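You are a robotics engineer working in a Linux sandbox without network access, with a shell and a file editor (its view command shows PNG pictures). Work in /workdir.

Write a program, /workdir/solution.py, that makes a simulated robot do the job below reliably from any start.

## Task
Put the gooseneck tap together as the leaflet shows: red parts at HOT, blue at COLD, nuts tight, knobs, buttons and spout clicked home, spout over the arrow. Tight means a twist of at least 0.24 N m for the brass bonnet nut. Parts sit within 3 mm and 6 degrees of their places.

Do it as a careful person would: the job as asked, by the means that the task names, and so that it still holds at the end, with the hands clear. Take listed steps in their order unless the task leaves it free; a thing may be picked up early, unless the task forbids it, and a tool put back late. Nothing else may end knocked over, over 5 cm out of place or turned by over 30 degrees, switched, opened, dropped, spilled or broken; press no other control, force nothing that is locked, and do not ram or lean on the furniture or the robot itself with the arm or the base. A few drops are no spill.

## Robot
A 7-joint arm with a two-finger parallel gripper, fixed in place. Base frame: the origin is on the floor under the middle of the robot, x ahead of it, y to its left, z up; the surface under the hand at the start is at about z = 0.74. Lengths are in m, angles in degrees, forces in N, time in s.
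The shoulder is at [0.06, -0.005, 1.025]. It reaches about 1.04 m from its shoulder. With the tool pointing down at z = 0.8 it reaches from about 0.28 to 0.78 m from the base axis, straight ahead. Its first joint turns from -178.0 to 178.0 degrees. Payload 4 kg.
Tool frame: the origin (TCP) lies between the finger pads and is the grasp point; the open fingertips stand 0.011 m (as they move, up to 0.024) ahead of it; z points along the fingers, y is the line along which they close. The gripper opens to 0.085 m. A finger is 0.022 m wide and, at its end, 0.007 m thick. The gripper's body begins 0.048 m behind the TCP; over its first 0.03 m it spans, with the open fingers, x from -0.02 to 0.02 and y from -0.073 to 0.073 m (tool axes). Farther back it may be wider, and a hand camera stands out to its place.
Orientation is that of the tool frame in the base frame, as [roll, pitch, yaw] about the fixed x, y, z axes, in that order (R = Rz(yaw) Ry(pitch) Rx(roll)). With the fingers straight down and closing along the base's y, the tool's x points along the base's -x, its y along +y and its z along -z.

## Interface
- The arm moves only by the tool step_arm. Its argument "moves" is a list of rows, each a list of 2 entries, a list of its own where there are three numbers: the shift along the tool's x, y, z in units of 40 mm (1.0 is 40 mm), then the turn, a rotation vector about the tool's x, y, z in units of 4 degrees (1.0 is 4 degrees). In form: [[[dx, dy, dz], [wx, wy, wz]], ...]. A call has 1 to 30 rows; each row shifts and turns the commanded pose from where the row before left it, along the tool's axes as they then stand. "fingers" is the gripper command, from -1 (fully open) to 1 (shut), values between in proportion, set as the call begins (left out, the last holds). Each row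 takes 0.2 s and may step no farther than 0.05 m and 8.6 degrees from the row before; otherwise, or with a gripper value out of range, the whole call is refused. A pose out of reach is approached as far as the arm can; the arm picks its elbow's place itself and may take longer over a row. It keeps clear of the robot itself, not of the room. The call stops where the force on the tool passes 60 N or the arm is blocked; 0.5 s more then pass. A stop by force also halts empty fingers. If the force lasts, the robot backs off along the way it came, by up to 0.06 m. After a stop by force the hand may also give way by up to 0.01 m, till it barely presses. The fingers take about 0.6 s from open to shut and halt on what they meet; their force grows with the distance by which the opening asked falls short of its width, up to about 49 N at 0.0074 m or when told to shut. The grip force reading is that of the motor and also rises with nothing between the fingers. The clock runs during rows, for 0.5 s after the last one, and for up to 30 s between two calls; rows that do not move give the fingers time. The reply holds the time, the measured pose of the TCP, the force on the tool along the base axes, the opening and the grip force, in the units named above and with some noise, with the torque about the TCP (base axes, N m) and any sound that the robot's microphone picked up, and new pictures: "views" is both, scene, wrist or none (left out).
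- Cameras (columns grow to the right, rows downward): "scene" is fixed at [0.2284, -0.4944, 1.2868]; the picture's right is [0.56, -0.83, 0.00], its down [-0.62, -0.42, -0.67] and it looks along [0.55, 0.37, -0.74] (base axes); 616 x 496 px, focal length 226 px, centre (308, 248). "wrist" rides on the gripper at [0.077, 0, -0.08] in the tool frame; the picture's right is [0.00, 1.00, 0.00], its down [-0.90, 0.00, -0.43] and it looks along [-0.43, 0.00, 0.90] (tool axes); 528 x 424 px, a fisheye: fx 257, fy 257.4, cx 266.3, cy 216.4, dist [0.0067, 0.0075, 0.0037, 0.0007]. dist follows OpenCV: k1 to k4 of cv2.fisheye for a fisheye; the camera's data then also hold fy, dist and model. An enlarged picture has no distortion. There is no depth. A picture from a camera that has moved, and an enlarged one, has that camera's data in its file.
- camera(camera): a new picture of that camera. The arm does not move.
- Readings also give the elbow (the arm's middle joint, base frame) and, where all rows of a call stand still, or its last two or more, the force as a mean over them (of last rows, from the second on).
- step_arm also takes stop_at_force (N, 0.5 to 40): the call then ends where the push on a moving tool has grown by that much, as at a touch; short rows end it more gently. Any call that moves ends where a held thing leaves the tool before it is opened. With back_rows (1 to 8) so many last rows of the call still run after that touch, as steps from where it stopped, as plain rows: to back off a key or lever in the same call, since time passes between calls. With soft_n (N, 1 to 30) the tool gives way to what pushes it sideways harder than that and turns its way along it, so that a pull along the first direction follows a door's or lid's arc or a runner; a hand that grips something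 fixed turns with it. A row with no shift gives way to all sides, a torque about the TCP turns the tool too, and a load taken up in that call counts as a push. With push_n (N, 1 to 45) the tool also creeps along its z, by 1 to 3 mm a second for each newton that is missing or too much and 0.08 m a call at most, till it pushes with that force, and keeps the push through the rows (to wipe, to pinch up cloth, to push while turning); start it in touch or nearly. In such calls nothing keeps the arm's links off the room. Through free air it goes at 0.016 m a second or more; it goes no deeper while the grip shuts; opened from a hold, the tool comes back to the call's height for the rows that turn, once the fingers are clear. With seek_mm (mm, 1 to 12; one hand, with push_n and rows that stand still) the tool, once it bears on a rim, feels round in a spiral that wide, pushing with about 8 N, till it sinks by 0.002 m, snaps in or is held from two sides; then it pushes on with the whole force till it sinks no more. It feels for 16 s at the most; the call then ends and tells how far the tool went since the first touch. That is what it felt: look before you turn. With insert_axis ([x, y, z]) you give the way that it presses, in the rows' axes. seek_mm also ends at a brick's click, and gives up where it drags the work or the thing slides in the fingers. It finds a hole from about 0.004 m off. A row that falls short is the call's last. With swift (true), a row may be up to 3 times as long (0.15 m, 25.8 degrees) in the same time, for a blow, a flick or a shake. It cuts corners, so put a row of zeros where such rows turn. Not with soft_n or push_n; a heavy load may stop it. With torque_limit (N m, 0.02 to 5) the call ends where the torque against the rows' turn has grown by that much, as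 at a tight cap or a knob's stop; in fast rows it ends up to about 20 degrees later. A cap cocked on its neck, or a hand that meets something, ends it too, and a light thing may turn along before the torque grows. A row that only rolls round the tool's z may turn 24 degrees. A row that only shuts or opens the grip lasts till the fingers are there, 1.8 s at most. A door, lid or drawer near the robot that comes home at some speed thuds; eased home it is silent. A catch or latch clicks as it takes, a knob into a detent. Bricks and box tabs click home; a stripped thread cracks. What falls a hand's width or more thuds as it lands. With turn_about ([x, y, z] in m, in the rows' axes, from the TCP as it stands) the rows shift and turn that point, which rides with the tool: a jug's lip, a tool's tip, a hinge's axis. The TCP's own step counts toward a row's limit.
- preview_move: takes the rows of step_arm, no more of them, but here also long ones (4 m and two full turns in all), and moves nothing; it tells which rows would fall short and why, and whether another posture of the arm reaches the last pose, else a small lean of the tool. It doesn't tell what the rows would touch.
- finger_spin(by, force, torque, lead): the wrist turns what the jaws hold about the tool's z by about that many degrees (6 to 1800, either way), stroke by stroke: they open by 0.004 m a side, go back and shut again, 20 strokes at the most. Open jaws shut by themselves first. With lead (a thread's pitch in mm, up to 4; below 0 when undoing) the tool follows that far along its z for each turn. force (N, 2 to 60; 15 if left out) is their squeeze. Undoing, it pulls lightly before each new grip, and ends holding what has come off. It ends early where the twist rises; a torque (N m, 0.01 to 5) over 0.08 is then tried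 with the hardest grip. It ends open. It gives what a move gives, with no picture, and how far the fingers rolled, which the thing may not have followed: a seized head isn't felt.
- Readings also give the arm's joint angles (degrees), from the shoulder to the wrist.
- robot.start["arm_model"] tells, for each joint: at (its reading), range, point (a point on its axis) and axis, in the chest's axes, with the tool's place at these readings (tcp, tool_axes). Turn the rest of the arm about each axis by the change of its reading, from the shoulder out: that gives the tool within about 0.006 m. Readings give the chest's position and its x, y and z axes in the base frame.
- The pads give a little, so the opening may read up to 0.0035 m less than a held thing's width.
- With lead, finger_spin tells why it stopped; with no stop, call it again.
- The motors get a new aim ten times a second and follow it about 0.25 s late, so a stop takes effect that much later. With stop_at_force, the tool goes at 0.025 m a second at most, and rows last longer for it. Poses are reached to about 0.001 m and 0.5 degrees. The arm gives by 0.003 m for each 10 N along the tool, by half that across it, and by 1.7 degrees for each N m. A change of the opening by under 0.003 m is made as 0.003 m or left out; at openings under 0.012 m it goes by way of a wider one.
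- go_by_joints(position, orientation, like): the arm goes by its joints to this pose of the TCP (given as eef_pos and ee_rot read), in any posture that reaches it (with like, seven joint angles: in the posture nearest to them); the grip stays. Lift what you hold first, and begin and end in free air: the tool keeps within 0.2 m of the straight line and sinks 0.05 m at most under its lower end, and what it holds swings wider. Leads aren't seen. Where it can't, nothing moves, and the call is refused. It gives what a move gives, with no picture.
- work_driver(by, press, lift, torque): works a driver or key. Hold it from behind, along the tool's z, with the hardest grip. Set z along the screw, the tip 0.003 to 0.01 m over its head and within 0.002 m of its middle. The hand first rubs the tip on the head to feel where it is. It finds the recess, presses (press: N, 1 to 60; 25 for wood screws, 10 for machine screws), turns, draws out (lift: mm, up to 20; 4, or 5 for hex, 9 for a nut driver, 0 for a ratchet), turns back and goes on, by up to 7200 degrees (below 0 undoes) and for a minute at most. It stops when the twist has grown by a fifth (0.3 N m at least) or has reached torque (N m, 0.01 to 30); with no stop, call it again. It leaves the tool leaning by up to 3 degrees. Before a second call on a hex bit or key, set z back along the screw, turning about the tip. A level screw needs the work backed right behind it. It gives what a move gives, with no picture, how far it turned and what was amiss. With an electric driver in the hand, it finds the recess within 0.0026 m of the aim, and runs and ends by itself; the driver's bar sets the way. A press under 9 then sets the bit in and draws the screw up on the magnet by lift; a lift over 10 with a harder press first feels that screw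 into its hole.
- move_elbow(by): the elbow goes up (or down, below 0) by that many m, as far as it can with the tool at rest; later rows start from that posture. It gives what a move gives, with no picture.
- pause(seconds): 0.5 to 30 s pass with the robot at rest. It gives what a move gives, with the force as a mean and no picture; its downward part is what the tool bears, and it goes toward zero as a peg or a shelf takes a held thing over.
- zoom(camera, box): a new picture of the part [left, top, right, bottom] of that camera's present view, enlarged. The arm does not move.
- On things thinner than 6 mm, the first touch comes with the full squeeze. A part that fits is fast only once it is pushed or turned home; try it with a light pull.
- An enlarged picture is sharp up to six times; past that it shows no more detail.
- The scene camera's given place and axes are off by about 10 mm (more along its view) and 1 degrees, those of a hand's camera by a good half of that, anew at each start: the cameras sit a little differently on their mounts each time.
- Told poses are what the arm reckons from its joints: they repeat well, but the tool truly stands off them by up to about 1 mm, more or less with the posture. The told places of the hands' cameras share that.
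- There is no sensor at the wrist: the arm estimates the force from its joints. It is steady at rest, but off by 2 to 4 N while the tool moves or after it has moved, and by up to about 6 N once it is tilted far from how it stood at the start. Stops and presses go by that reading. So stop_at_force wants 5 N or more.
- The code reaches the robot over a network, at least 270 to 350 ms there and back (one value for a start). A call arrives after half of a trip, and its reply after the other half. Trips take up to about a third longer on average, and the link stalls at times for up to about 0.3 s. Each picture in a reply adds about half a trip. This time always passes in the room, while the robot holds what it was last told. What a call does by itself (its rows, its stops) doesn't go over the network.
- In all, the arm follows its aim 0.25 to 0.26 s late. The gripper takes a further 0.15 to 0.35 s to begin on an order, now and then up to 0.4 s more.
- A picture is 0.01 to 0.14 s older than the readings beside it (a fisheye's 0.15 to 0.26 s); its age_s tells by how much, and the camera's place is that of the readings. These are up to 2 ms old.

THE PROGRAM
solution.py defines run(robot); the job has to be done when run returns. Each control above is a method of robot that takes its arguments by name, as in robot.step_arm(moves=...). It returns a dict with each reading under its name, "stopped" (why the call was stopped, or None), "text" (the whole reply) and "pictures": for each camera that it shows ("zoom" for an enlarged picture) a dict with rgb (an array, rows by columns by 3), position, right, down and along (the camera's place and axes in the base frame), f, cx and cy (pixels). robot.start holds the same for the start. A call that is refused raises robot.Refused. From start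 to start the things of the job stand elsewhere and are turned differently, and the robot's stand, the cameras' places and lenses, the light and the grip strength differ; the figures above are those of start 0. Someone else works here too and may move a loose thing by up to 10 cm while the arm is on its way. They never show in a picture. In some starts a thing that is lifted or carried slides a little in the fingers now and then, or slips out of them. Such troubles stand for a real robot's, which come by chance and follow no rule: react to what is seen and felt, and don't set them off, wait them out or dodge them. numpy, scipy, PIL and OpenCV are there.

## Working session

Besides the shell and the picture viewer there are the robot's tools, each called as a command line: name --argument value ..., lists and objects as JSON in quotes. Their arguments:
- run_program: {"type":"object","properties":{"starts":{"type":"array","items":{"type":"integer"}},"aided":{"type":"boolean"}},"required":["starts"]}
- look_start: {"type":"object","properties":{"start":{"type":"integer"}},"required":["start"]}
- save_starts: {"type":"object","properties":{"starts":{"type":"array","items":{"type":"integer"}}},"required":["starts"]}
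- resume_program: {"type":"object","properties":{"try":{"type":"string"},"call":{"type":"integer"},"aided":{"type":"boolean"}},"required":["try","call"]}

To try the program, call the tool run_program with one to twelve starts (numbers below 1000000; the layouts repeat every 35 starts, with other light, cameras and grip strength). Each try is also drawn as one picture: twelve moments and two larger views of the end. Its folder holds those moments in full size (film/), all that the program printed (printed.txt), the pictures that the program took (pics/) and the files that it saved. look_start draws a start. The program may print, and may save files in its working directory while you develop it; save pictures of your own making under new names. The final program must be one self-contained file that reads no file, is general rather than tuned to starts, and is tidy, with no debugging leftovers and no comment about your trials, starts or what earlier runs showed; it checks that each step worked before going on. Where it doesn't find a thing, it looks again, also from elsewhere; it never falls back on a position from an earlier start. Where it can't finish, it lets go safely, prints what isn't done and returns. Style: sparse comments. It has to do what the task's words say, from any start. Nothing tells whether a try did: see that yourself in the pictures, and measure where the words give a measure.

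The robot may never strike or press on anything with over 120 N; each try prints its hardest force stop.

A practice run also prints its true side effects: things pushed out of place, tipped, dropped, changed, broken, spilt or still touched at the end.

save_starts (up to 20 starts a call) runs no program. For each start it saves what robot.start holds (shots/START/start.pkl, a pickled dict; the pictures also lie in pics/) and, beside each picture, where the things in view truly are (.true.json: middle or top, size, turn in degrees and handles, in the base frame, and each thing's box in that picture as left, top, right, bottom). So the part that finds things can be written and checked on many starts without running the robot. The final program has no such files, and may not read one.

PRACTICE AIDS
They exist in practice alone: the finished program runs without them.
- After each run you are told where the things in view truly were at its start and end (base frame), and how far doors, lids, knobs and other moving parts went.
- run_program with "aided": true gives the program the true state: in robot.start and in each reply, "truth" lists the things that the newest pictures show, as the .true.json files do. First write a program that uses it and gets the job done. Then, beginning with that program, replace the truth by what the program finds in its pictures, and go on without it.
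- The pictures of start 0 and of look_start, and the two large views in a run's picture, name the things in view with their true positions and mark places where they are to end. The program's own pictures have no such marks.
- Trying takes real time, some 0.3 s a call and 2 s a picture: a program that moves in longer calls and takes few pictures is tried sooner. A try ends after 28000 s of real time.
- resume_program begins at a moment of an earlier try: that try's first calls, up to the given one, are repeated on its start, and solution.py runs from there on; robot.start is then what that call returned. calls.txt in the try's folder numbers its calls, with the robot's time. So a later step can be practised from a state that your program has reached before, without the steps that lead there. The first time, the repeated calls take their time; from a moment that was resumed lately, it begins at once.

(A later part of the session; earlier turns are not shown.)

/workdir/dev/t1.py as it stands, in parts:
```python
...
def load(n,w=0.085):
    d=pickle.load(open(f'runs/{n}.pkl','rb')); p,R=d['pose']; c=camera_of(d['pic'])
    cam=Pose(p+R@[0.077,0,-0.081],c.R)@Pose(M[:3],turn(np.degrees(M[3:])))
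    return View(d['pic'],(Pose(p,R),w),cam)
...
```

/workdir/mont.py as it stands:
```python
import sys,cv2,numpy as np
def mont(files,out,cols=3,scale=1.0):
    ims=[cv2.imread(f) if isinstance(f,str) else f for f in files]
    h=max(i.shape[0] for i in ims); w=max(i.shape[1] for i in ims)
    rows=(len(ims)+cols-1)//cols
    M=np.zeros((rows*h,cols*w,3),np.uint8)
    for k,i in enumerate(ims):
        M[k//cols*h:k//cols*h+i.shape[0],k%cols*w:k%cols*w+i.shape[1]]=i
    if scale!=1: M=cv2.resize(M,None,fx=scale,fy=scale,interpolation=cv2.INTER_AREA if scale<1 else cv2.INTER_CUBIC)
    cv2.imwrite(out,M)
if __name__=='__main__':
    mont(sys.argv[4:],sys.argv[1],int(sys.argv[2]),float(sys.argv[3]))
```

```bash
cd /workdir && ls -la . src dev runs | head -100 && cat src/a_base.py src/b_view.py
```

```text
.:
total 68
drwxr-xr-x  9 agent agent  4096 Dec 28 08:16 .
drwxr-xr-x 22 root  root   4096 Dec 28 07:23 ..
drwxr-xr-x  2 agent agent  4096 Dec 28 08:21 dev
-rw-r--r--  1 agent agent   615 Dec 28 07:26 mont.py
drwxr-xr-x  2 agent agent  4096 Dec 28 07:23 pics
drwxr-xr-x 21 agent agent  4096 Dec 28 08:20 runs
drwxr-xr-x 22 agent agent  4096 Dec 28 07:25 shots
-rw-r--r--  1 agent agent 23625 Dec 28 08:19 solution.py
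drwxr-xr-x  2 agent agent  4096 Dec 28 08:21 src
drwxr-xr-x  3 agent agent  4096 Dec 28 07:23 start0
-rw-r--r--  1 agent agent   823 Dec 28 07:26 tab.py
drwxr-xr-x  2 agent agent  4096 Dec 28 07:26 tmp

dev:
total 132
drwxr-xr-x 2 agent agent 4096 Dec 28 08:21 .
drwxr-xr-x 9 agent agent 4096 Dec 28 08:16 ..
-rw-r--r-- 1 agent agent 1194 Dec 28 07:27 e1.py
-rw-r--r-- 1 agent agent 1508 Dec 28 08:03 e10.py
-rw-r--r-- 1 agent agent 2146 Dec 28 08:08 e11.py
-rw-r--r-- 1 agent agent 1197 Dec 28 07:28 e2.py
-rw-r--r-- 1 agent agent 1740 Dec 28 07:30 e3.py
-rw-r--r-- 1 agent agent 1556 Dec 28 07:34 e4.py
-rw-r--r-- 1 agent agent  321 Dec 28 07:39 e5.py
-rw-r--r-- 1 agent agent 2585 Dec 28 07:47 e6.py
-rw-r--r-- 1 agent agent  945 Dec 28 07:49 e7.py
-rw-r--r-- 1 agent agent 1231 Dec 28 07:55 e8.py
-rw-r--r-- 1 agent agent 1501 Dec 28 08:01 e9.py
-rw-r--r-- 1 agent agent 3480 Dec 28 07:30 lib0.py
-rw-r--r-- 1 agent agent 1515 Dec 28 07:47 lib1.py
-rw-r--r-- 1 agent agent  488 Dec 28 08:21 load.py
-rw-r--r-- 1 agent agent 1871 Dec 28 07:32 m1.py
-rw-r--r-- 1 agent agent 2022 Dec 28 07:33 m1b.py
-rw-r--r-- 1 agent agent 1681 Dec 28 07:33 m2.py
-rw-r--r-- 1 agent agent  712 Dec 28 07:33 m3.py
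-rw-r--r-- 1 agent agent  812 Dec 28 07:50 m4.py
-rw-r--r-- 1 agent agent  871 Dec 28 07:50 m5.py
-rw-r--r-- 1 agent agent  806 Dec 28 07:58 m6.py
-rw-r--r-- 1 agent agent 2019 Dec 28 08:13 m7.py
-rw-r--r-- 1 agent agent  176 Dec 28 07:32 mount0.npy
-rw-r--r-- 1 agent agent  176 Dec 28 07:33 mount0b.npy
-rw-r--r-- 1 agent agent  573 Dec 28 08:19 s1.py
-rw-r--r-- 1 agent agent 2207 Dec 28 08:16 t1.py
-rw-r--r-- 1 agent agent 3789 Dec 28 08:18 t2.py
-rw-r--r-- 1 agent agent  936 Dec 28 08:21 t3.py
-rw-r--r-- 1 agent agent  455 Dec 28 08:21 t4.py
-rw-r--r-- 1 agent agent  700 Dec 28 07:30 tri.py
-rw-r--r-- 1 agent agent 3572 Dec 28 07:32 vis.py

runs:
total 84
drwxr-xr-x 21 agent agent 4096 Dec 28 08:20 .
drwxr-xr-x  9 agent agent 4096 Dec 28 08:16 ..
drwxr-xr-x  4 agent agent 4096 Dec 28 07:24 001_start0
drwxr-xr-x  4 agent agent 4096 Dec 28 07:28 003_start0
drwxr-xr-x  4 agent agent 4096 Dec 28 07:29 004_start0
drwxr-xr-x  4 agent agent 4096 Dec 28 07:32 005_start0
drwxr-xr-x  4 agent agent 4096 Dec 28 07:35 006_start0
drwxr-xr-x  4 agent agent 4096 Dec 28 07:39 007_start0
drwxr-xr-x  4 agent agent 4096 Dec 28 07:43 008_start0
drwxr-xr-x  4 agent agent 4096 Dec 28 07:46 009_start0
drwxr-xr-x  4 agent agent 4096 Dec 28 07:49 010_start0
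drwxr-xr-x  4 agent agent 4096 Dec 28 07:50 011_start0
drwxr-xr-x  4 agent agent 4096 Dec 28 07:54 012_start0
drwxr-xr-x  4 agent agent 4096 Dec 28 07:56 013_start0
drwxr-xr-x  4 agent agent 4096 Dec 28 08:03 014_start0
drwxr-xr-x  4 agent agent 4096 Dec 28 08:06 015_start0
drwxr-xr-x  4 agent agent 4096 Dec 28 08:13 016_start0
drwxr-xr-x  4 agent agent 4096 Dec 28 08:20 017_start0
drwxr-xr-x  4 agent agent 4096 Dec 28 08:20 017_start19
drwxr-xr-x  4 agent agent 4096 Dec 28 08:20 017_start4
drwxr-xr-x  4 agent agent 4096 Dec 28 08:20 017_start7

src:
total 40
drwxr-xr-x 2 agent agent 4096 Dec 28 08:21 .
drwxr-xr-x 9 agent agent 4096 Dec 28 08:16 ..
-rw-r--r-- 1 agent agent 7867 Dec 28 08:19 a_base.py
-rw-r--r-- 1 agent agent 8589 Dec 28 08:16 b_view.py
-rw-r--r-- 1 agent agent 6596 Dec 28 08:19 c_arm.py
-rw-r--r-- 1 agent agent 3197 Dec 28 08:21 d_table.py
"""Assembles the gooseneck tap: cartridges, nuts, knobs, buttons, collar, spout."""
import itertools

import cv2
import numpy as np
from numpy.lib.stride_tricks import sliding_window_view
from scipy.spatial import cKDTree
from scipy.spatial.transform import Rotation

MM = 0.001
X, Y, Z = np.eye(3)


class Failed(Exception):
    """A step did not work."""


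# ---------------------------------------------------------------- geometry

def unit(v):
    return v / (np.linalg.norm(v, axis=-1, keepdims=True) + 1e-12)


def turn(vector):
    """Rotation matrix of a rotation vector in degrees."""
    return Rotation.from_rotvec(vector, degrees=True).as_matrix()


def turn_of(R):
    return Rotation.from_matrix(R).as_rotvec(degrees=True)


def angle(a, b):
    return np.degrees(np.arctan2(np.linalg.norm(np.cross(a, b)), a @ b))


def swing(a, b):
    """Shortest rotation that takes direction a to direction b."""
    return turn(unit(np.cross(a, b) + 1e-9 * X) * angle(a, b))


def bearing(v):
    return np.degrees(np.arctan2(v[1], v[0]))


def wrap(degrees):
    return (degrees + 180) % 360 - 180


def apart(a, b):
    """Horizontal distance."""
    return np.linalg.norm((a - b)[..., :2], axis=-1)


class Pose:
    def __init__(self, p=(0, 0, 0), R=np.eye(3)):
        self.p, self.R = np.array(p, float), np.array(R, float)

    def __matmul__(self, other):
        return Pose(self(other.p), self.R @ other.R)

    def __call__(self, points):
        return np.asarray(points) @ self.R.T + self.p

    def __add__(self, shift):
        return Pose(self.p + shift, self.R)

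    def local(self, points):
        return (points - self.p) @ self.R

    def inverse(self):
        return Pose(-self.p @ self.R, self.R.T)

    def turned(self, R, about):
        return Pose(about + R @ (self.p - about), R @ self.R)

    @property
    def axis(self):
        return self.R[:, 2]


# ---------------------------------------------------------------- the parts

class Turned:
    """A solid of revolution, given by the (radius, height) corners of its section in mm."""
    CELL = 0.1 * MM

    def __init__(self, *corners, rims=True):
        self.corners = np.array(corners, float) * MM
        self.radius, self.height = self.corners.max(0)
        self.walls = list(zip(self.corners, np.roll(self.corners, -1, 0)))
        self.rims = [c for c in self.corners if c[0] > 0 and rims]
        cells = np.round(self.corners / self.CELL).astype(np.int32) + 4
        section = np.zeros(cells.max(0)[::-1] + 5, np.uint8)
        cv2.fillPoly(section, [cells], 1)
        section[:, :4] = section[:, 4:5]
        self.section = cv2.erode(section, np.ones((5, 5), np.uint8))

    def holds(self, points):
        cells = np.stack([points[..., 2], np.hypot(points[..., 0], points[..., 1])]) / self.CELL
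        row, column = (np.clip(c + 4.5, 0, n - 1).astype(int)
                       for c, n in zip(cells, self.section.shape))
        return self.section[row, column] > 0

    @staticmethod
    def circle(r, h, spacing):
        t = np.linspace(0, 2 * np.pi, int(2 * np.pi * r / spacing) + 3, endpoint=False)
        return np.column_stack([r * np.cos(t), r * np.sin(t), np.full_like(t, h)])

    @staticmethod
    def along(a, b, spacing):
        count = int(np.linalg.norm(b - a) / spacing) + 1
        return a + (b - a) * (np.arange(count)[:, None] + 0.5) / count

    def skin(self):
        levels = [*self.corners, *np.vstack([self.along(a, b, 6 * MM) for a, b in self.walls])]
        return np.vstack([self.circle(r, h, 6 * MM) for r, h in levels])

    def outline(self, eye, spacing):
        """Points and tangents of the rims and of the silhouette seen from eye."""
        points = [np.zeros((0, 3))] + [self.circle(r, h, spacing) for r, h in self.rims]
        tangents = [unit(np.cross(Z, p)) for p in points]
        for a, b in self.walls:
            dr, dh = b - a
            if abs(dh) < 1.5 * MM or a[0] + b[0] == 0:
                continue
            cosine = (a[0] + dr / dh * (eye[2] - a[1])) / (np.hypot(*eye[:2]) + 1e-9)
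            for side in (-1, 1) if abs(cosine) < 1 else ():
                t = np.arctan2(eye[1], eye[0]) + side * np.arccos(cosine)
                plane = np.array([[np.cos(t), np.sin(t), 0], Z])
                points.append(self.along(a, b, spacing) @ plane)
                tangents.append(np.tile(unit((b - a) @ plane), (len(points[-1]), 1)))
        return np.vstack(points), np.vstack(tangents)


def gooseneck():
    """Spigot and riser, the arch as short pipes in the x-z plane, and the outlet."""
    riser = Turned((0, 0), (8, 0), (10, 3.5), (10, 30), (18, 30), (18, 34), (10.6, 42.7),
                   (9.5, 42.7), (9.5, 119), (0, 119))
    riser.rims.pop()
    outlet = Turned((0, 0), (11.5, 0), (11.5, 16), (0, 16))
    pipe = Turned((0, 0), (9.5, 0), (9.5, 14.5), (0, 14.5), rims=False)
    pieces = [(Pose(), riser), (Pose([110 * MM, 0, 93 * MM]), outlet),
              (Pose([110 * MM, 0, 106 * MM]), pipe)]
    for a in range(0, 180, 15):
        start = np.array([55, 0, 119]) * MM - turn(a * Y) @ X * 55 * MM
        pieces.append((Pose(start, turn((a + 7.5) * Y)), pipe))
    return pieces


SHAPES = {kind: [(Pose(), Turned(*section))] for kind, section in {
    'seat': [(9.45, 0), (13.5, 0), (13.5, 22), (10.46, 22), (9.45, 21)],
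    'socket': [(10.35, 0), (15, 0), (15, 32), (11.57, 32), (10.35, 30.8)],
    'cartridge': [(0, 0), (8, 0), (9, 1.2), (9, 21.3), (12, 21.3), (12, 23.8), (4.5, 24),
                  (4.4, 51), (3.2, 52), (0, 52)],
    'nut': [(14.5, 0), (18, 0), (18.15, 13), (16.63, 17), (5.25, 17), (5.25, 13), (14.5, 13)],
    'knob': [(5, 0), (17.5, 0), (23, 5.5), (23.3, 25), (20.24, 31), (10.25, 31), (9.5, 30),
             (9.5, 23), (5, 23)],
    'button': [(0, 0), (8.7, 0), (8.7, 6.8), (12, 6.8), (12, 13), (10, 15), (0, 15)],
    'collar': [(15.6, 0), (25.3, 0), (25.3, 8.4), (19.23, 32), (15.6, 32)],
}.items()}
SHAPES['spout'] = gooseneck()
SKINS = {kind: np.vstack([at(solid.skin()) for at, solid in pieces])
         for kind, pieces in SHAPES.items()}


class Thing:
    """A part or tube; its pose has the origin at the foot and z along the axis."""

    def __init__(self, kind, pose, colour=None):
        self.kind, self.pose, self.colour = kind, pose, colour
        self.radius, self.height = SHAPES[kind][0][1].radius, SHAPES[kind][0][1].height

    def at(self, pose):
        return Thing(self.kind, pose, self.colour)

    def pieces(self):
        return [(self.pose @ at, solid) for at, solid in SHAPES[self.kind]]

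    def skin(self):
        return self.pose(SKINS[self.kind])

    @property
    def middle(self):
        return self.pose(Z * self.height / 2)

    @property
    def upright(self):
        return angle(self.pose.axis, Z) < 12


# ---------------------------------------------------------------- the hand

def fingertip(opening):
    """How far the fingertips stand ahead of the TCP."""
    return np.sqrt(0.05715 ** 2 - (opening / 2 - 0.0054) ** 2) - 0.0325


def hand_boxes(opening):
    """The hand as boxes (low corner, high corner) in the tool frame; the pads come first."""
    y, z = opening / 2 / MM, fingertip(opening) / MM
    finger = np.array([[(-11, y, z - 38), (11, y + 8, z)],
                       [(-11, y, z - 40), (11, y + 15, z - 4)],
                       [(-14, y + 3, z - 55), (14, y + 26, z - 30)],
                       [(-20, y + 3, -62), (20, y + 36, z - 42)]])
    body = [[(-20, -73, -100), (20, 73, -55)], [(-20, -42, -100), (20, 42, -48)],
            [(-38, -38, -140), (38, 38, -78)], [(-46, -46, -350), (46, 46, -140)],
            [(-56, -19, -123), (-30, 19, -82)], [(30, -16, -118), (98, 16, -78)],
            [(30, -47, -171), (79, 47, -136)]]
    fingers = np.stack([finger, np.sort(finger * (1, -1, 1), axis=1)], 1).reshape(-1, 2, 3)
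    return np.vstack([fingers, body]) * MM


# ---------------------------------------------------------------- seeing

class View:
    """A picture with its camera; hand is (tool pose, opening) at the time it was taken."""

    def __init__(self, picture, hand, camera=None):
        self.picture, self.hand = picture, hand
        self.rgb = picture['rgb'].astype(np.float32)
        self.focal = np.array([picture['f'], picture.get('fy', picture['f'])])
        self.centre = np.array([picture['cx'], picture['cy']])
        self.dist = picture['dist'] if picture.get('model') == 'fisheye' else None
        self.camera = camera or camera_of(picture)
        self.soft = cv2.GaussianBlur(np.sqrt(self.rgb + 4), (0, 0), 0.8)
        self.fields = {}

    def bend(self, t):
        return 1 + sum(k * t ** (2 * i + 2) for i, k in enumerate(self.dist))

    def pixel(self, points):
        v = self.camera.local(points)
        if self.dist is None:
            scale = 1 / np.maximum(v[..., 2], 1e-4)
        else:
            r = np.hypot(v[..., 0], v[..., 1]) + 1e-12
            t = np.arctan2(r, v[..., 2])
            scale = t * self.bend(t) / r
        return self.centre + self.focal * v[..., :2] * scale[..., None]

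    def on_plane(self, pixel, point, normal=Z):
        xy, z = (pixel - self.centre) / self.focal, 1
        if self.dist is not None:
            t = r = np.hypot(*xy) + 1e-12
            for _ in range(8):
                t = r / self.bend(t)
            xy, z = xy / r * np.sin(t), np.cos(t)
        ray = self.camera.R @ [*xy, z]
        return self.camera.p + ray * ((point - self.camera.p) @ normal) / (ray @ normal)

    def grain(self, point):
        """Size of a pixel at that point."""
        return np.linalg.norm(point - self.camera.p) / self.focal[0]

    def covers(self, points):
        uv = self.pixel(points)
        return np.all((uv > 2) & (uv < np.array(self.rgb.shape[1::-1]) - 3), axis=-1)

    def sample(self, image, points):
        return cv2.remap(image, self.pixel(points).astype(np.float32), None, cv2.INTER_LINEAR)

    def behind_hand(self, points):
        tool, opening = self.hand
        eye = tool.local(self.camera.p)
        rays = tool.local(points) - eye + 1e-9
        hidden = np.zeros(points.shape[:-1], bool)
        for box in hand_boxes(opening) + np.array([[-0.7], [0.7]]) * MM:
            if np.any((eye < box[0] - 0.01) | (eye > box[1] + 0.01)):
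                a, b = (box[0] - eye) / rays, (box[1] - eye) / rays
                enter, leave = np.minimum(a, b).max(-1), np.maximum(a, b).min(-1)
                hidden |= (enter < leave) & (enter < 1) & (leave > 0)
        return hidden

    def outline(self, things, others=(), spacing=MM):
        """Visible edge points of the things, with the directions across those edges."""
        eye = self.camera.p
        points, tangents = [], []
        for at, solid in (piece for thing in things for piece in thing.pieces()):
            p, t = solid.outline(at.local(eye), spacing)
            points.append(at(p))
            tangents.append(t @ at.R.T)
        points, tangents = np.vstack(points), np.vstack(tangents)
        shown = self.covers(points) & ~self.behind_hand(points)
        points, tangents = points[shown], tangents[shown]
        rays = unit(eye - points)
        steps = np.r_[0.5:4:0.5, 4:30:1.3, 30:130:4] * MM
        shown = np.ones(len(points), bool)
        for at, solid in (piece for thing in (*things, *others) for piece in thing.pieces()):
            miss = np.linalg.norm(np.cross(at(Z * solid.height / 2) - points, rays), axis=1)
            near = shown & (miss < np.hypot(solid.radius, solid.height / 2))
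            line = at.local(points[near])[:, None] + (rays[near] @ at.R)[:, None] * steps[:, None]
            shown[near] = ~solid.holds(line).any(1)
        return points[shown], unit(np.cross(rays, tangents))[shown]

    def field(self, shrink):
        """Edge directions of the shrunk picture as complex numbers, with the angle doubled."""
        if shrink not in self.fields:
            small = cv2.GaussianBlur(self.soft, (0, 0), 0.45 * shrink)
            size = np.array(self.rgb.shape[1::-1]) // shrink
            small = cv2.warpAffine(small, np.eye(2, 3) / shrink, [int(n) for n in size])
            g = (cv2.Sobel(small, cv2.CV_32F, 1, 0) + 1j * cv2.Sobel(small, cv2.CV_32F, 0, 1)) / 8
            self.fields[shrink] = (g * g).sum(-1) / ((abs(g) ** 2).sum(-1) + 0.2 ** 2)
        return self.fields[shrink]

    def match(self, things, others=(), span=0.0, cell=0.4 * MM, normal=Z):
        """Slides the outline over the picture: (score from 0 to 1, shift in the given plane)."""
        points, across = self.outline(things, others, 2.5 * cell)
        if len(points) < 15:
            return 0.0, np.zeros(3)
        middle = points.mean(0)
        shrink = max(1, round(cell / self.grain(middle)))
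        reach = int(span / self.grain(middle) / shrink) + 1
        uv = self.pixel(points)
        along = self.pixel(points + np.cross(across, unit(points - self.camera.p)) * 1e-4) - uv
        wanted = -np.exp(-2j * np.arctan2(along[:, 1], along[:, 0]))
        field = np.pad(self.field(shrink), (reach, reach + 2))
        column, row = np.round(uv / shrink).astype(int).T
        windows = sliding_window_view(field, (2 * reach + 1,) * 2)[row, column]
        scores = np.tensordot(wanted.astype(np.complex64), windows, 1).real / len(points)
        best = np.array(np.unravel_index(scores.argmax(), scores.shape))[::-1] - reach
        found = self.on_plane(self.pixel(middle) + best * shrink, middle, normal)
        return float(scores.max()), found - middle

    def edges(self, things, others, reach):
        """Outline points, their cross directions, and how far off the picture's edges lie."""
        points, across = self.outline(things, others)
        if len(points) < 15:
            raise Failed('a part is out of sight')
        step = 0.5 * self.grain(points.mean(0))
        reach = max(reach, 4 * step)
        offsets = np.arange(-int(reach / step) - 4, int(reach / step) + 5) * step
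        strip = self.sample(self.soft, points[:, None] + across[:, None] * offsets[:, None])
        slope = np.linalg.norm(strip[:, 4:] - strip[:, :-4], axis=-1)
        offsets = offsets[2:-2]
        before, peak, after = slope[:, :-2], slope[:, 1:-1], slope[:, 2:]
        worth = np.sqrt(peak) * np.exp(-(offsets[1:-1] / reach) ** 2) * (peak >= before) * (peak > after)
        row, best = np.arange(len(points)), worth.argmax(1)
        before, peak, after = before[row, best], peak[row, best], after[row, best]
        fine = 0.5 * (before - after) / np.minimum(before - 2 * peak + after, -1e-6)
        weights = (worth[row, best] > 0) * peak ** 2 / (peak ** 2 + 0.5 ** 2)
        return points, across, offsets[best + 1] + np.clip(fine, -1, 1) * step, weights

    def fit(self, things, others, freedom):
        """The joint motion of the things that lays their outline on the picture's edges.

        The rows of freedom are the (shift, turn) by which they may typically be off.
        """
        motion, amounts = Pose(), np.zeros(len(freedom))
        pivot = things[0].middle
        for reach in np.array([1.2, 0.8, 0.5, 0.4, 0.4]) * MM:
            moved = [thing.at(motion @ thing.pose) for thing in things]
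            points, across, offsets, weights = self.edges(moved, others, reach)
            slopes = np.hstack([across, np.radians(np.cross(points - pivot, across))]) @ freedom.T
            amounts = robust_solve(slopes, offsets + slopes @ amounts, weights, amounts, reach)
            shift, rotation = np.split(amounts @ freedom, 2)
            motion = Pose().turned(turn(rotation), pivot) + shift
        return motion


def camera_of(picture):
    axes = np.column_stack([picture['right'], picture['down'], picture['along']])
    return Pose(picture['position'], Rotation.from_matrix(axes).as_matrix())


def robust_solve(slopes, offsets, weights, amounts, reach):
    """Least squares that discounts stray edges, with a unit prior on each amount."""
    for scale in reach * np.array([1, 0.6, 0.4, 0.25, 0.2, 0.2]):
        w = weights / (1 + ((offsets - slopes @ amounts) / scale) ** 2) / (0.25 * MM) ** 2
        normal = slopes.T @ (slopes * w[:, None]) + np.eye(len(amounts))
        amounts = np.linalg.solve(normal, slopes.T @ (w * offsets))
    return amounts


def freedom(shift, rotation=(0, 0, 0), frame=np.eye(3)):
    """Typical errors along (mm) and about (degrees) the axes of a frame."""
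    return np.kron(np.eye(2), frame.T) * np.r_[np.multiply(shift, MM), rotation][:, None]
```

```bash
cd /workdir && cat src/c_arm.py src/d_table.py dev/load.py dev/s1.py
```

```text
# ---------------------------------------------------------------- moving

SHOULDER = np.array([0.06, -0.005, 1.025])
UPPER_ARM, FOREARM, HAND = 0.421, 0.314, 0.31
LONGEST = 0.718
DOWN = np.diag([1.0, -1.0, -1.0])
STILL = [[0, 0, 0], [0, 0, 0]]
OPEN = 0.085


class Dropped(Failed):
    """The held part has left the fingers."""


def attitude(heading, lean=0, flip=False):
    """Tool leaning its tip toward a heading, camera on that side (flip: on the other)."""
    return turn(heading * Z) @ turn(-lean * Y) @ DOWN @ turn(180 * flip * Z)


def to_polar(tool):
    """Radius, bearing, height, twist against the bearing, and the two parts of the tilt."""
    offset = tool.p - SHOULDER
    tilt = swing(-Z, tool.axis)
    twist = bearing(tilt.T @ tool.R[:, 0])
    return np.array([np.hypot(*offset[:2]), bearing(offset), tool.p[2],
                     wrap(twist - bearing(offset)), *(turn_of(tilt) @ turn(twist * Z))[:2]])


def from_polar(radius, azimuth, height, twist=0, roll=0, pitch=0):
    place = SHOULDER * (1, 1, 0) + turn(azimuth * Z) @ [radius, 0, height]
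    return Pose(place, turn((azimuth + twist) * Z) @ turn([roll, pitch, 0]) @ DOWN)


def between(a, b, step, degrees=7):
    """Poses after a up to b, sweeping round the robot and never winding the wrist up."""
    a, b = to_polar(a), to_polar(b)
    d = b - a
    length = np.linalg.norm([d[0], np.radians(d[1]) * max(a[0], b[0]), d[2]])
    rotation = abs(d[1] + d[3]) + np.hypot(d[4], d[5])
    count = int(max(length / step, rotation / degrees)) + 1
    return [from_polar(*(a + d * (i + 1) / count)) for i in range(count)]


def wrist_of(tool):
    return tool.p - HAND * tool.axis - SHOULDER


def wrist_bend(tool):
    """Angle between forearm and hand with the elbow up."""
    wrist = wrist_of(tool)
    span = np.linalg.norm(wrist)
    cosine = (span ** 2 + FOREARM ** 2 - UPPER_ARM ** 2) / (2 * span * FOREARM)
    dip = turn(unit(np.cross(Z, wrist)) * np.degrees(np.arccos(np.clip(cosine, -1, 1))))
    return angle(dip @ wrist, tool.axis)


def reachable(tool):
    wrist = wrist_of(tool)
    return (np.linalg.norm(wrist) < LONGEST and np.hypot(*wrist[:2]) > 0.17
            and wrist_bend(tool) < 110 and abs(to_polar(tool)[3]) < 160)


def drawn_in(tool):
    """The pose, moved toward the robot as far as the arm's length demands."""
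    wrist = wrist_of(tool)
    excess = np.hypot(*wrist[:2]) - np.sqrt(max(LONGEST ** 2 - wrist[2] ** 2, 0)) + 1e-6
    return tool + unit(wrist * (1, 1, 0)) * -max(excess, 0)


class Arm:
    def __init__(self, robot):
        self.robot = robot
        self.clicks = 0
        self.note(robot.start)
        self.aim = self.tool
        self.wide = robot.start['pictures']['wrist']
        self.mount = self.tool.inverse() @ camera_of(self.wide)

    def note(self, reply):
        self.reply, self.opening = reply, reply['opening']
        self.tool = Pose(reply['eef_pos'],
                         Rotation.from_euler('xyz', reply['ee_rot'], degrees=True).as_matrix())
        self.clicks += sum('snap' in line or 'click' in line
                           for line in reply['text'].splitlines() if line.startswith('heard'))
        if 'left the tool' in (reply['stopped'] or ''):
            self.aim = self.tool
            raise Dropped('the part slipped out of the fingers')

    def follow(self, poses, rest=2, opening=None, **options):
        """Runs through the poses; False if the arm was stopped on the way."""
        if opening is not None:
            options['fingers'] = float(np.clip(1 - 2 * opening / OPEN, -1, 1))
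        poses = [*poses, *[poses[-1] if poses else self.aim] * rest]
        for first in range(0, len(poses), 30):
            rows = []
            for pose in poses[first:first + 30]:
                step, self.aim = self.aim.inverse() @ pose, pose
                rows.append([(step.p / 0.04).round(7).tolist(),
                             (turn_of(step.R) / 4).round(7).tolist()])
            self.note(self.robot.step_arm(moves=rows, **options))
            if self.reply['stopped'] or 'out of reach' in self.reply['text']:
                self.aim = self.tool
                return False
        return True

    def go(self, *stations, step=0.03, **options):
        """A move through free air."""
        poses = [pose for a, b in zip((self.aim, *stations), stations)
                 for pose in between(a, b, step)]
        if not self.follow([drawn_in(pose) for pose in poses], **options):
            raise Failed('the arm was held up on its way')
        self.recentre()

    def recentre(self):
        """Rows are relative, so the reckoned aim is drawn toward the readings at rest."""
        error = self.aim.inverse() @ self.tool
        share = 1 if np.linalg.norm(error.p) > 1.5 * MM else 0.4
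        self.aim = self.aim @ Pose(error.p * share, turn(turn_of(error.R) * share))

    def feel(self, target, force=7, step=2 * MM):
        """Moves till the target or a touch; True at a touch."""
        return not self.follow(between(self.aim, target, step), stop_at_force=force)

    def fingers(self, opening):
        self.follow([], rest=1, opening=opening)

    def unwind(self, tool):
        """Goes by the joints to a high pose, in the plain elbow-up posture."""
        self.note(self.robot.go_by_joints(
            position=tool.p.tolist(),
            orientation=Rotation.from_matrix(tool.R).as_euler('xyz', degrees=True).tolist(),
            like=[float(bearing(wrist_of(tool))), 10, 0, 90, 0, 60, 0]))
        self.aim = tool
        self.follow([])
        self.recentre()

    def view(self, picture):
        return View(picture, (self.tool, self.opening), self.tool @ self.mount)

    def look(self):
        return self.view(self.robot.camera(camera='wrist')['pictures']['wrist'])

    def zoom(self, things, margin):
        """An enlarged picture of the things and what lies within margin of them."""
        wide = self.view(self.wide)
        points = np.vstack([thing.skin() for thing in things])
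        points = points[wide.covers(points)]
        if len(points) < 10:
            raise Failed('a part is out of sight')
        uv = wide.pixel(points)
        low, high = uv.min(0), uv.max(0)
        half = max((high - low).max() / 2 + margin / wide.grain(points.mean(0)), 30)
        size = np.array(wide.rgb.shape[1::-1])
        half = min(half, size.min() / 2)
        middle = np.clip((low + high) / 2, half, size - half)
        box = [int(n) for n in (*(middle - half), *(middle + half))]
        return self.view(self.robot.zoom(camera='wrist', box=box)['pictures']['zoom'])


# ---------------------------------------------------------------- the table

def colours(view):
    """Masks of the colours that matter; tan is wood or brass, pale is white or chrome."""
    r, g, b = np.moveaxis(cv2.GaussianBlur(view.rgb, (0, 0), 0.7) + 6, -1, 0)
    red = (r > 1.7 * g) & (r > 1.5 * b) & (g < 1.6 * b) & (r > 40)
    blue = (b > 1.42 * g) & (b > 1.7 * r) & (b > 40)
    tan = (r > 1.5 * b) & (g > 1.25 * b) & (r > 0.9 * g) & (r > 45) & ~red
    pale = (r > 0.86 * g) & (r > 0.8 * b) & (g > 75) & ~red & ~tan
    table = (r < 0.84 * g) & (b > 0.7 * g) & (g > 18) & ~blue
    masks = dict(red=red, blue=blue, tan=tan, pale=pale, table=table, other=~table,
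                 label=red | blue)
    return {name: mask.astype(np.float32) for name, mask in masks.items()}


# How the fixtures look from above: (colour, weight, x range, range of |y|) in mm.
BOARD = [('other', 1, (-35, 55), (0, 145)), ('tan', 1, (32, 58), (0, 65)),
         ('label', 1, (34, 54), (75, 128)), ('table', 0.5, (80, 95), (0, 150)),
         ('table', 0.5, (-40, 60), (175, 190))]
RACK = [('tan', 1, (-22, 22), (0, 62)), ('table', 0.4, (-25, 25), (70, 90)),
        ('table', 0.3, (30, 48), (0, 65)), ('table', 0.3, (-48, -30), (0, 65))]
STAND = [('tan', 1, (-23, 23), (10, 23)), ('pale', 0.3, (-10, 10), (0, 10)),
         ('table', 0.4, (-30, 30), (35, 55)), ('table', 0.2, (35, 55), (0, 30)),
         ('table', 0.2, (-55, -35), (0, 30))]
LEAFLET = [('other', 1, (-40, 0), (0, 205)), ('table', 0.6, (0, 30), (0, 210)),
           ('table', 0.6, (-30, 0), (220, 260))]


def find_fixture(views, pattern, z, cell=4 * MM):
    """Where at height z a pattern fits the pictures best: (score from 0 to 1, pose)."""
    xs, ys = np.arange(-0.25, 1.3, cell), np.arange(-1.2, 1.2, cell)
    grid = np.stack(np.broadcast_arrays(xs, ys[:, None], z), -1)
    names = sorted({name for name, *_ in pattern})
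    plan, seen = 0, 1e-6
    for view in views:
        masks = colours(view)
        shown = view.covers(grid) & ~view.behind_hand(grid)
        layers = view.sample(np.dstack([masks[name] for name in names] + [view.rgb.max(-1)]), grid)
        shown = (shown & (layers[..., -1] > 6))[..., None]
        plan, seen = plan + layers[..., :-1] * shown, seen + shown
    plan = (plan / seen).astype(np.float32)
    half = int(max(np.hypot(max(map(abs, x)), y[1]) for *_, x, y in pattern) * MM / cell) + 1
    ticks = np.arange(-half, half + 1) * cell / MM
    patch = np.stack(np.broadcast_arrays(ticks, ticks[:, None], 0), -1)

    def best_at(yaw):
        x, y, _ = np.moveaxis(patch @ turn(yaw * Z), -1, 0)
        template = np.zeros((*x.shape, len(names)), np.float32)
        for name, weight, (x0, x1), (y0, y1) in pattern:
            area = (x0 <= x) & (x <= x1) & (y0 <= abs(y)) & (abs(y) <= y1)
            template[..., names.index(name)] += weight * area / area.sum()
        _, score, _, (i, j) = cv2.minMaxLoc(cv2.matchTemplate(plan, template, cv2.TM_CCORR))
        return score / template.sum(), yaw, i, j

    rough = max(map(best_at, range(0, 360, 8)))[1]
    score, yaw, i, j = max(map(best_at, range(rough - 5, rough + 6)))
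    return score, Pose(grid[j + half, i + half], turn(yaw * Z))

import sys,pickle,time,glob,json,os; sys.path.insert(0,'.')
exec(''.join(open(f).read() for f in sorted(glob.glob('src/[a-z]_*.py'))))
from mont import mont
np.set_printoptions(precision=4,suppress=True,linewidth=200)
def draw(v,things,others=()):
    I=np.ascontiguousarray((255*(v.rgb/255)**0.7).astype(np.uint8)[...,::-1])
    if things:
      P,_=v.outline(things,others)
      for u in v.pixel(P): cv2.circle(I,(int(u[0]*16),int(u[1]*16)),14,(0,255,0),-1,cv2.LINE_AA,4)
    return I
def run(robot):
    import pickle
    arm=Arm(robot); out=[]
    arm.go(drawn_in(Pose(arm.tool.p*(1,1,0)+1.1*Z,arm.tool.R)))
    arm.unwind(from_polar(0.37,0,1.07,0,0,-28)); print(arm.reply['joint angles'])
    for az in (0,-48,48):
        arm.go(from_polar(0.37,az,1.07,0,0,-28)); print(arm.reply['joint angles'],arm.reply['eef_pos'],arm.reply['ee_rot'])
        r=robot.camera(camera='wrist'); v=arm.view(r['pictures']['wrist']); out.append((v.picture,arm.tool.p,arm.tool.R,arm.opening,v.camera.p,v.camera.R,r.get('truth')))
    pickle.dump(out,open('survey.pkl','wb'))
```

View /workdir/start0/pics/000_scene.png

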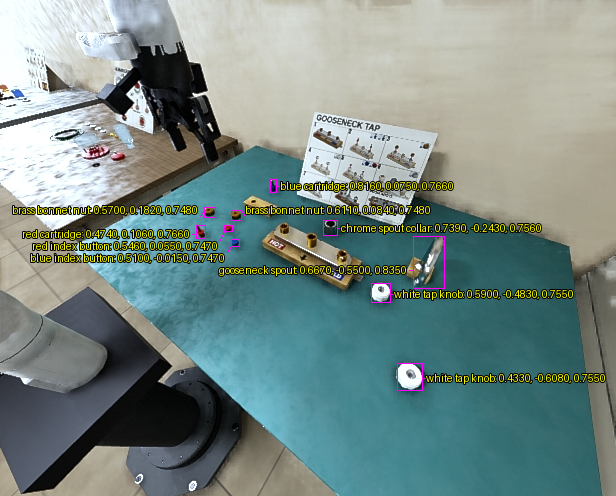

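```bash
cd /workdir && cat dev/t3.py dev/t4.py; cat mont.py; python3 - <<'E'
import pickle
s=pickle.load(open('runs/017_start0/survey.pkl','rb'))
for t in s[0][6]: print(t)
E
ls runs/017_start0 runs/017_start0/pics shots/0 shots/0/pics
```

```text
import sys,os; sys.path.insert(0,'dev')
from t1 import *
S=pickle.load(open('runs/017_start0/survey.pkl','rb'))
def sv(e): return View(e[0],(Pose(e[1],e[2]),e[3]),Pose(e[1]+e[2]@[0.077,0,-0.081],e[5])@Pose(M[:3],turn(np.degrees(M[3:]))))
out=[]
for v,z in ((sv(S[0]),0.77),(sv(S[1]),0.77),(sv(S[0]),0.74),(sv(S[1]),0.74)):
    res=0.001; x=np.arange(0.98,0.5,-res); y=np.arange(0.2,-0.65,-res)
    P=np.stack(np.broadcast_arrays(x[:,None],y[None],z),-1)
    I=np.ascontiguousarray(v.sample(v.rgb,P).astype(np.uint8)[...,::-1])
    for k in np.arange(0.5,1,0.05): u=int((0.98-k)/res); cv2.line(I,(0,u),(900,u),(0,160,160),1); cv2.putText(I,f'{k:.2f}',(0,u-2),0,0.4,(255,255,255))
    for k in np.arange(-0.65,0.2,0.05): u=int((0.2-k)/res); cv2.line(I,(u,0),(u,900),(0,160,160),1); cv2.putText(I,f'{k:.2f}',(u,475),0,0.4,(255,255,255))
    out.append(I)
mont(out,'tmp/a.png',2,1.1)
for t in S[0][6]: 
    if 'leaf' in t['name']: print(t)
import sys; sys.path.insert(0,'dev')
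from load import *
for s in range(20):
    d=pickle.load(open(f'shots/{s}/start.pkl','rb')); tool=Pose(d['eef_pos'],Rotation.from_euler('xyz',d['ee_rot'],degrees=True).as_matrix())
    o=[]; t=time.time()
    for c in ('wrist','scene'):
        sc,p=find_fixture([View(d['pictures'][c],(tool,0.085))],BOARD,0.77,6*MM); o.append(f'{c} {sc:.2f} {p.p[:2]} {bearing(p.R[:,0]):.0f}')
    print(s,*o,round(time.time()-t,1))
import sys,cv2,numpy as np
def mont(files,out,cols=3,scale=1.0):
    ims=[cv2.imread(f) if isinstance(f,str) else f for f in files]
    h=max(i.shape[0] for i in ims); w=max(i.shape[1] for i in ims)
    rows=(len(ims)+cols-1)//cols
    M=np.zeros((rows*h,cols*w,3),np.uint8)
    for k,i in enumerate(ims):
        M[k//cols*h:k//cols*h+i.shape[0],k%cols*w:k%cols*w+i.shape[1]]=i
    if scale!=1: M=cv2.resize(M,None,fx=scale,fy=scale,interpolation=cv2.INTER_AREA if scale<1 else cv2.INTER_CUBIC)
    cv2.imwrite(out,M)
if __name__=='__main__':
    mont(sys.argv[4:],sys.argv[1],int(sys.argv[2]),float(sys.argv[3]))
{'name': 'red cartridge', 'centre': [0.474, 0.106, 0.766], 'size': [0.024, 0.024, 0.052], 'yaw': 160.0, 'tilt': 0, 'foot_top_z': [0.74, 0.792]}
{'name': 'blue cartridge', 'centre': [0.816, 0.075, 0.766], 'size': [0.024, 0.024, 0.052], 'yaw': -67.0, 'tilt': 0, 'foot_top_z': [0.74, 0.792]}
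{'name': 'chrome spout collar', 'centre': [0.739, -0.243, 0.756], 'size': [0.05, 0.05, 0.032], 'yaw': 83.0, 'tilt': 0, 'foot_top_z': [0.74, 0.772]}
{'name': 'brass bonnet nut', 'centre': [0.57, 0.182, 0.748], 'size': [0.036, 0.036, 0.017], 'yaw': -159.0, 'tilt': 0, 'foot_top_z': [0.74, 0.757]}
{'name': 'brass bonnet nut', 'centre': [0.611, 0.084, 0.748], 'size': [0.036, 0.036, 0.017], 'yaw': 141.0, 'tilt': 0, 'foot_top_z': [0.74, 0.757]}
{'name': 'white tap knob', 'centre': [0.59, -0.483, 0.755], 'size': [0.046, 0.046, 0.031], 'yaw': -81.0, 'tilt': 0, 'foot_top_z': [0.74, 0.771]}
{'name': 'white tap knob', 'centre': [0.433, -0.608, 0.755], 'size': [0.046, 0.046, 0.031], 'yaw': 152.0, 'tilt': 0, 'foot_top_z': [0.74, 0.771]}
{'name': 'red index button', 'centre': [0.546, 0.055, 0.747], 'size': [0.024, 0.024, 0.015], 'yaw': 90.0, 'tilt': 0, 'foot_top_z': [0.74, 0.755]}
{'name': 'blue index button', 'centre': [0.51, -0.015, 0.747], 'size': [0.024, 0.024, 0.015], 'yaw': -134.0, 'tilt': 0, 'foot_top_z': [0.74, 0.755]}
{'name': 'gooseneck spout', 'centre': [0.667, -0.55, 0.835], 'size': [0.036, 0.139, 0.181], 'yaw': -90.0, 'tilt': 1, 'foot_top_z': [0.743, 0.927]}
runs/017_start0:
calls.txt
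film
film.png
pics
printed.txt
solution.py
survey.pkl

runs/017_start0/pics:
000_scene.json
000_scene.png
000_wrist.json
000_wrist.png
006_wrist.json
006_wrist.png
009_wrist.json
009_wrist.png
012_wrist.json
012_wrist.png

shots/0:
pics
start.pkl

shots/0/pics:
000_scene.json
000_scene.png
000_scene.true.json
000_wrist.json
000_wrist.png
000_wrist.true.json
```

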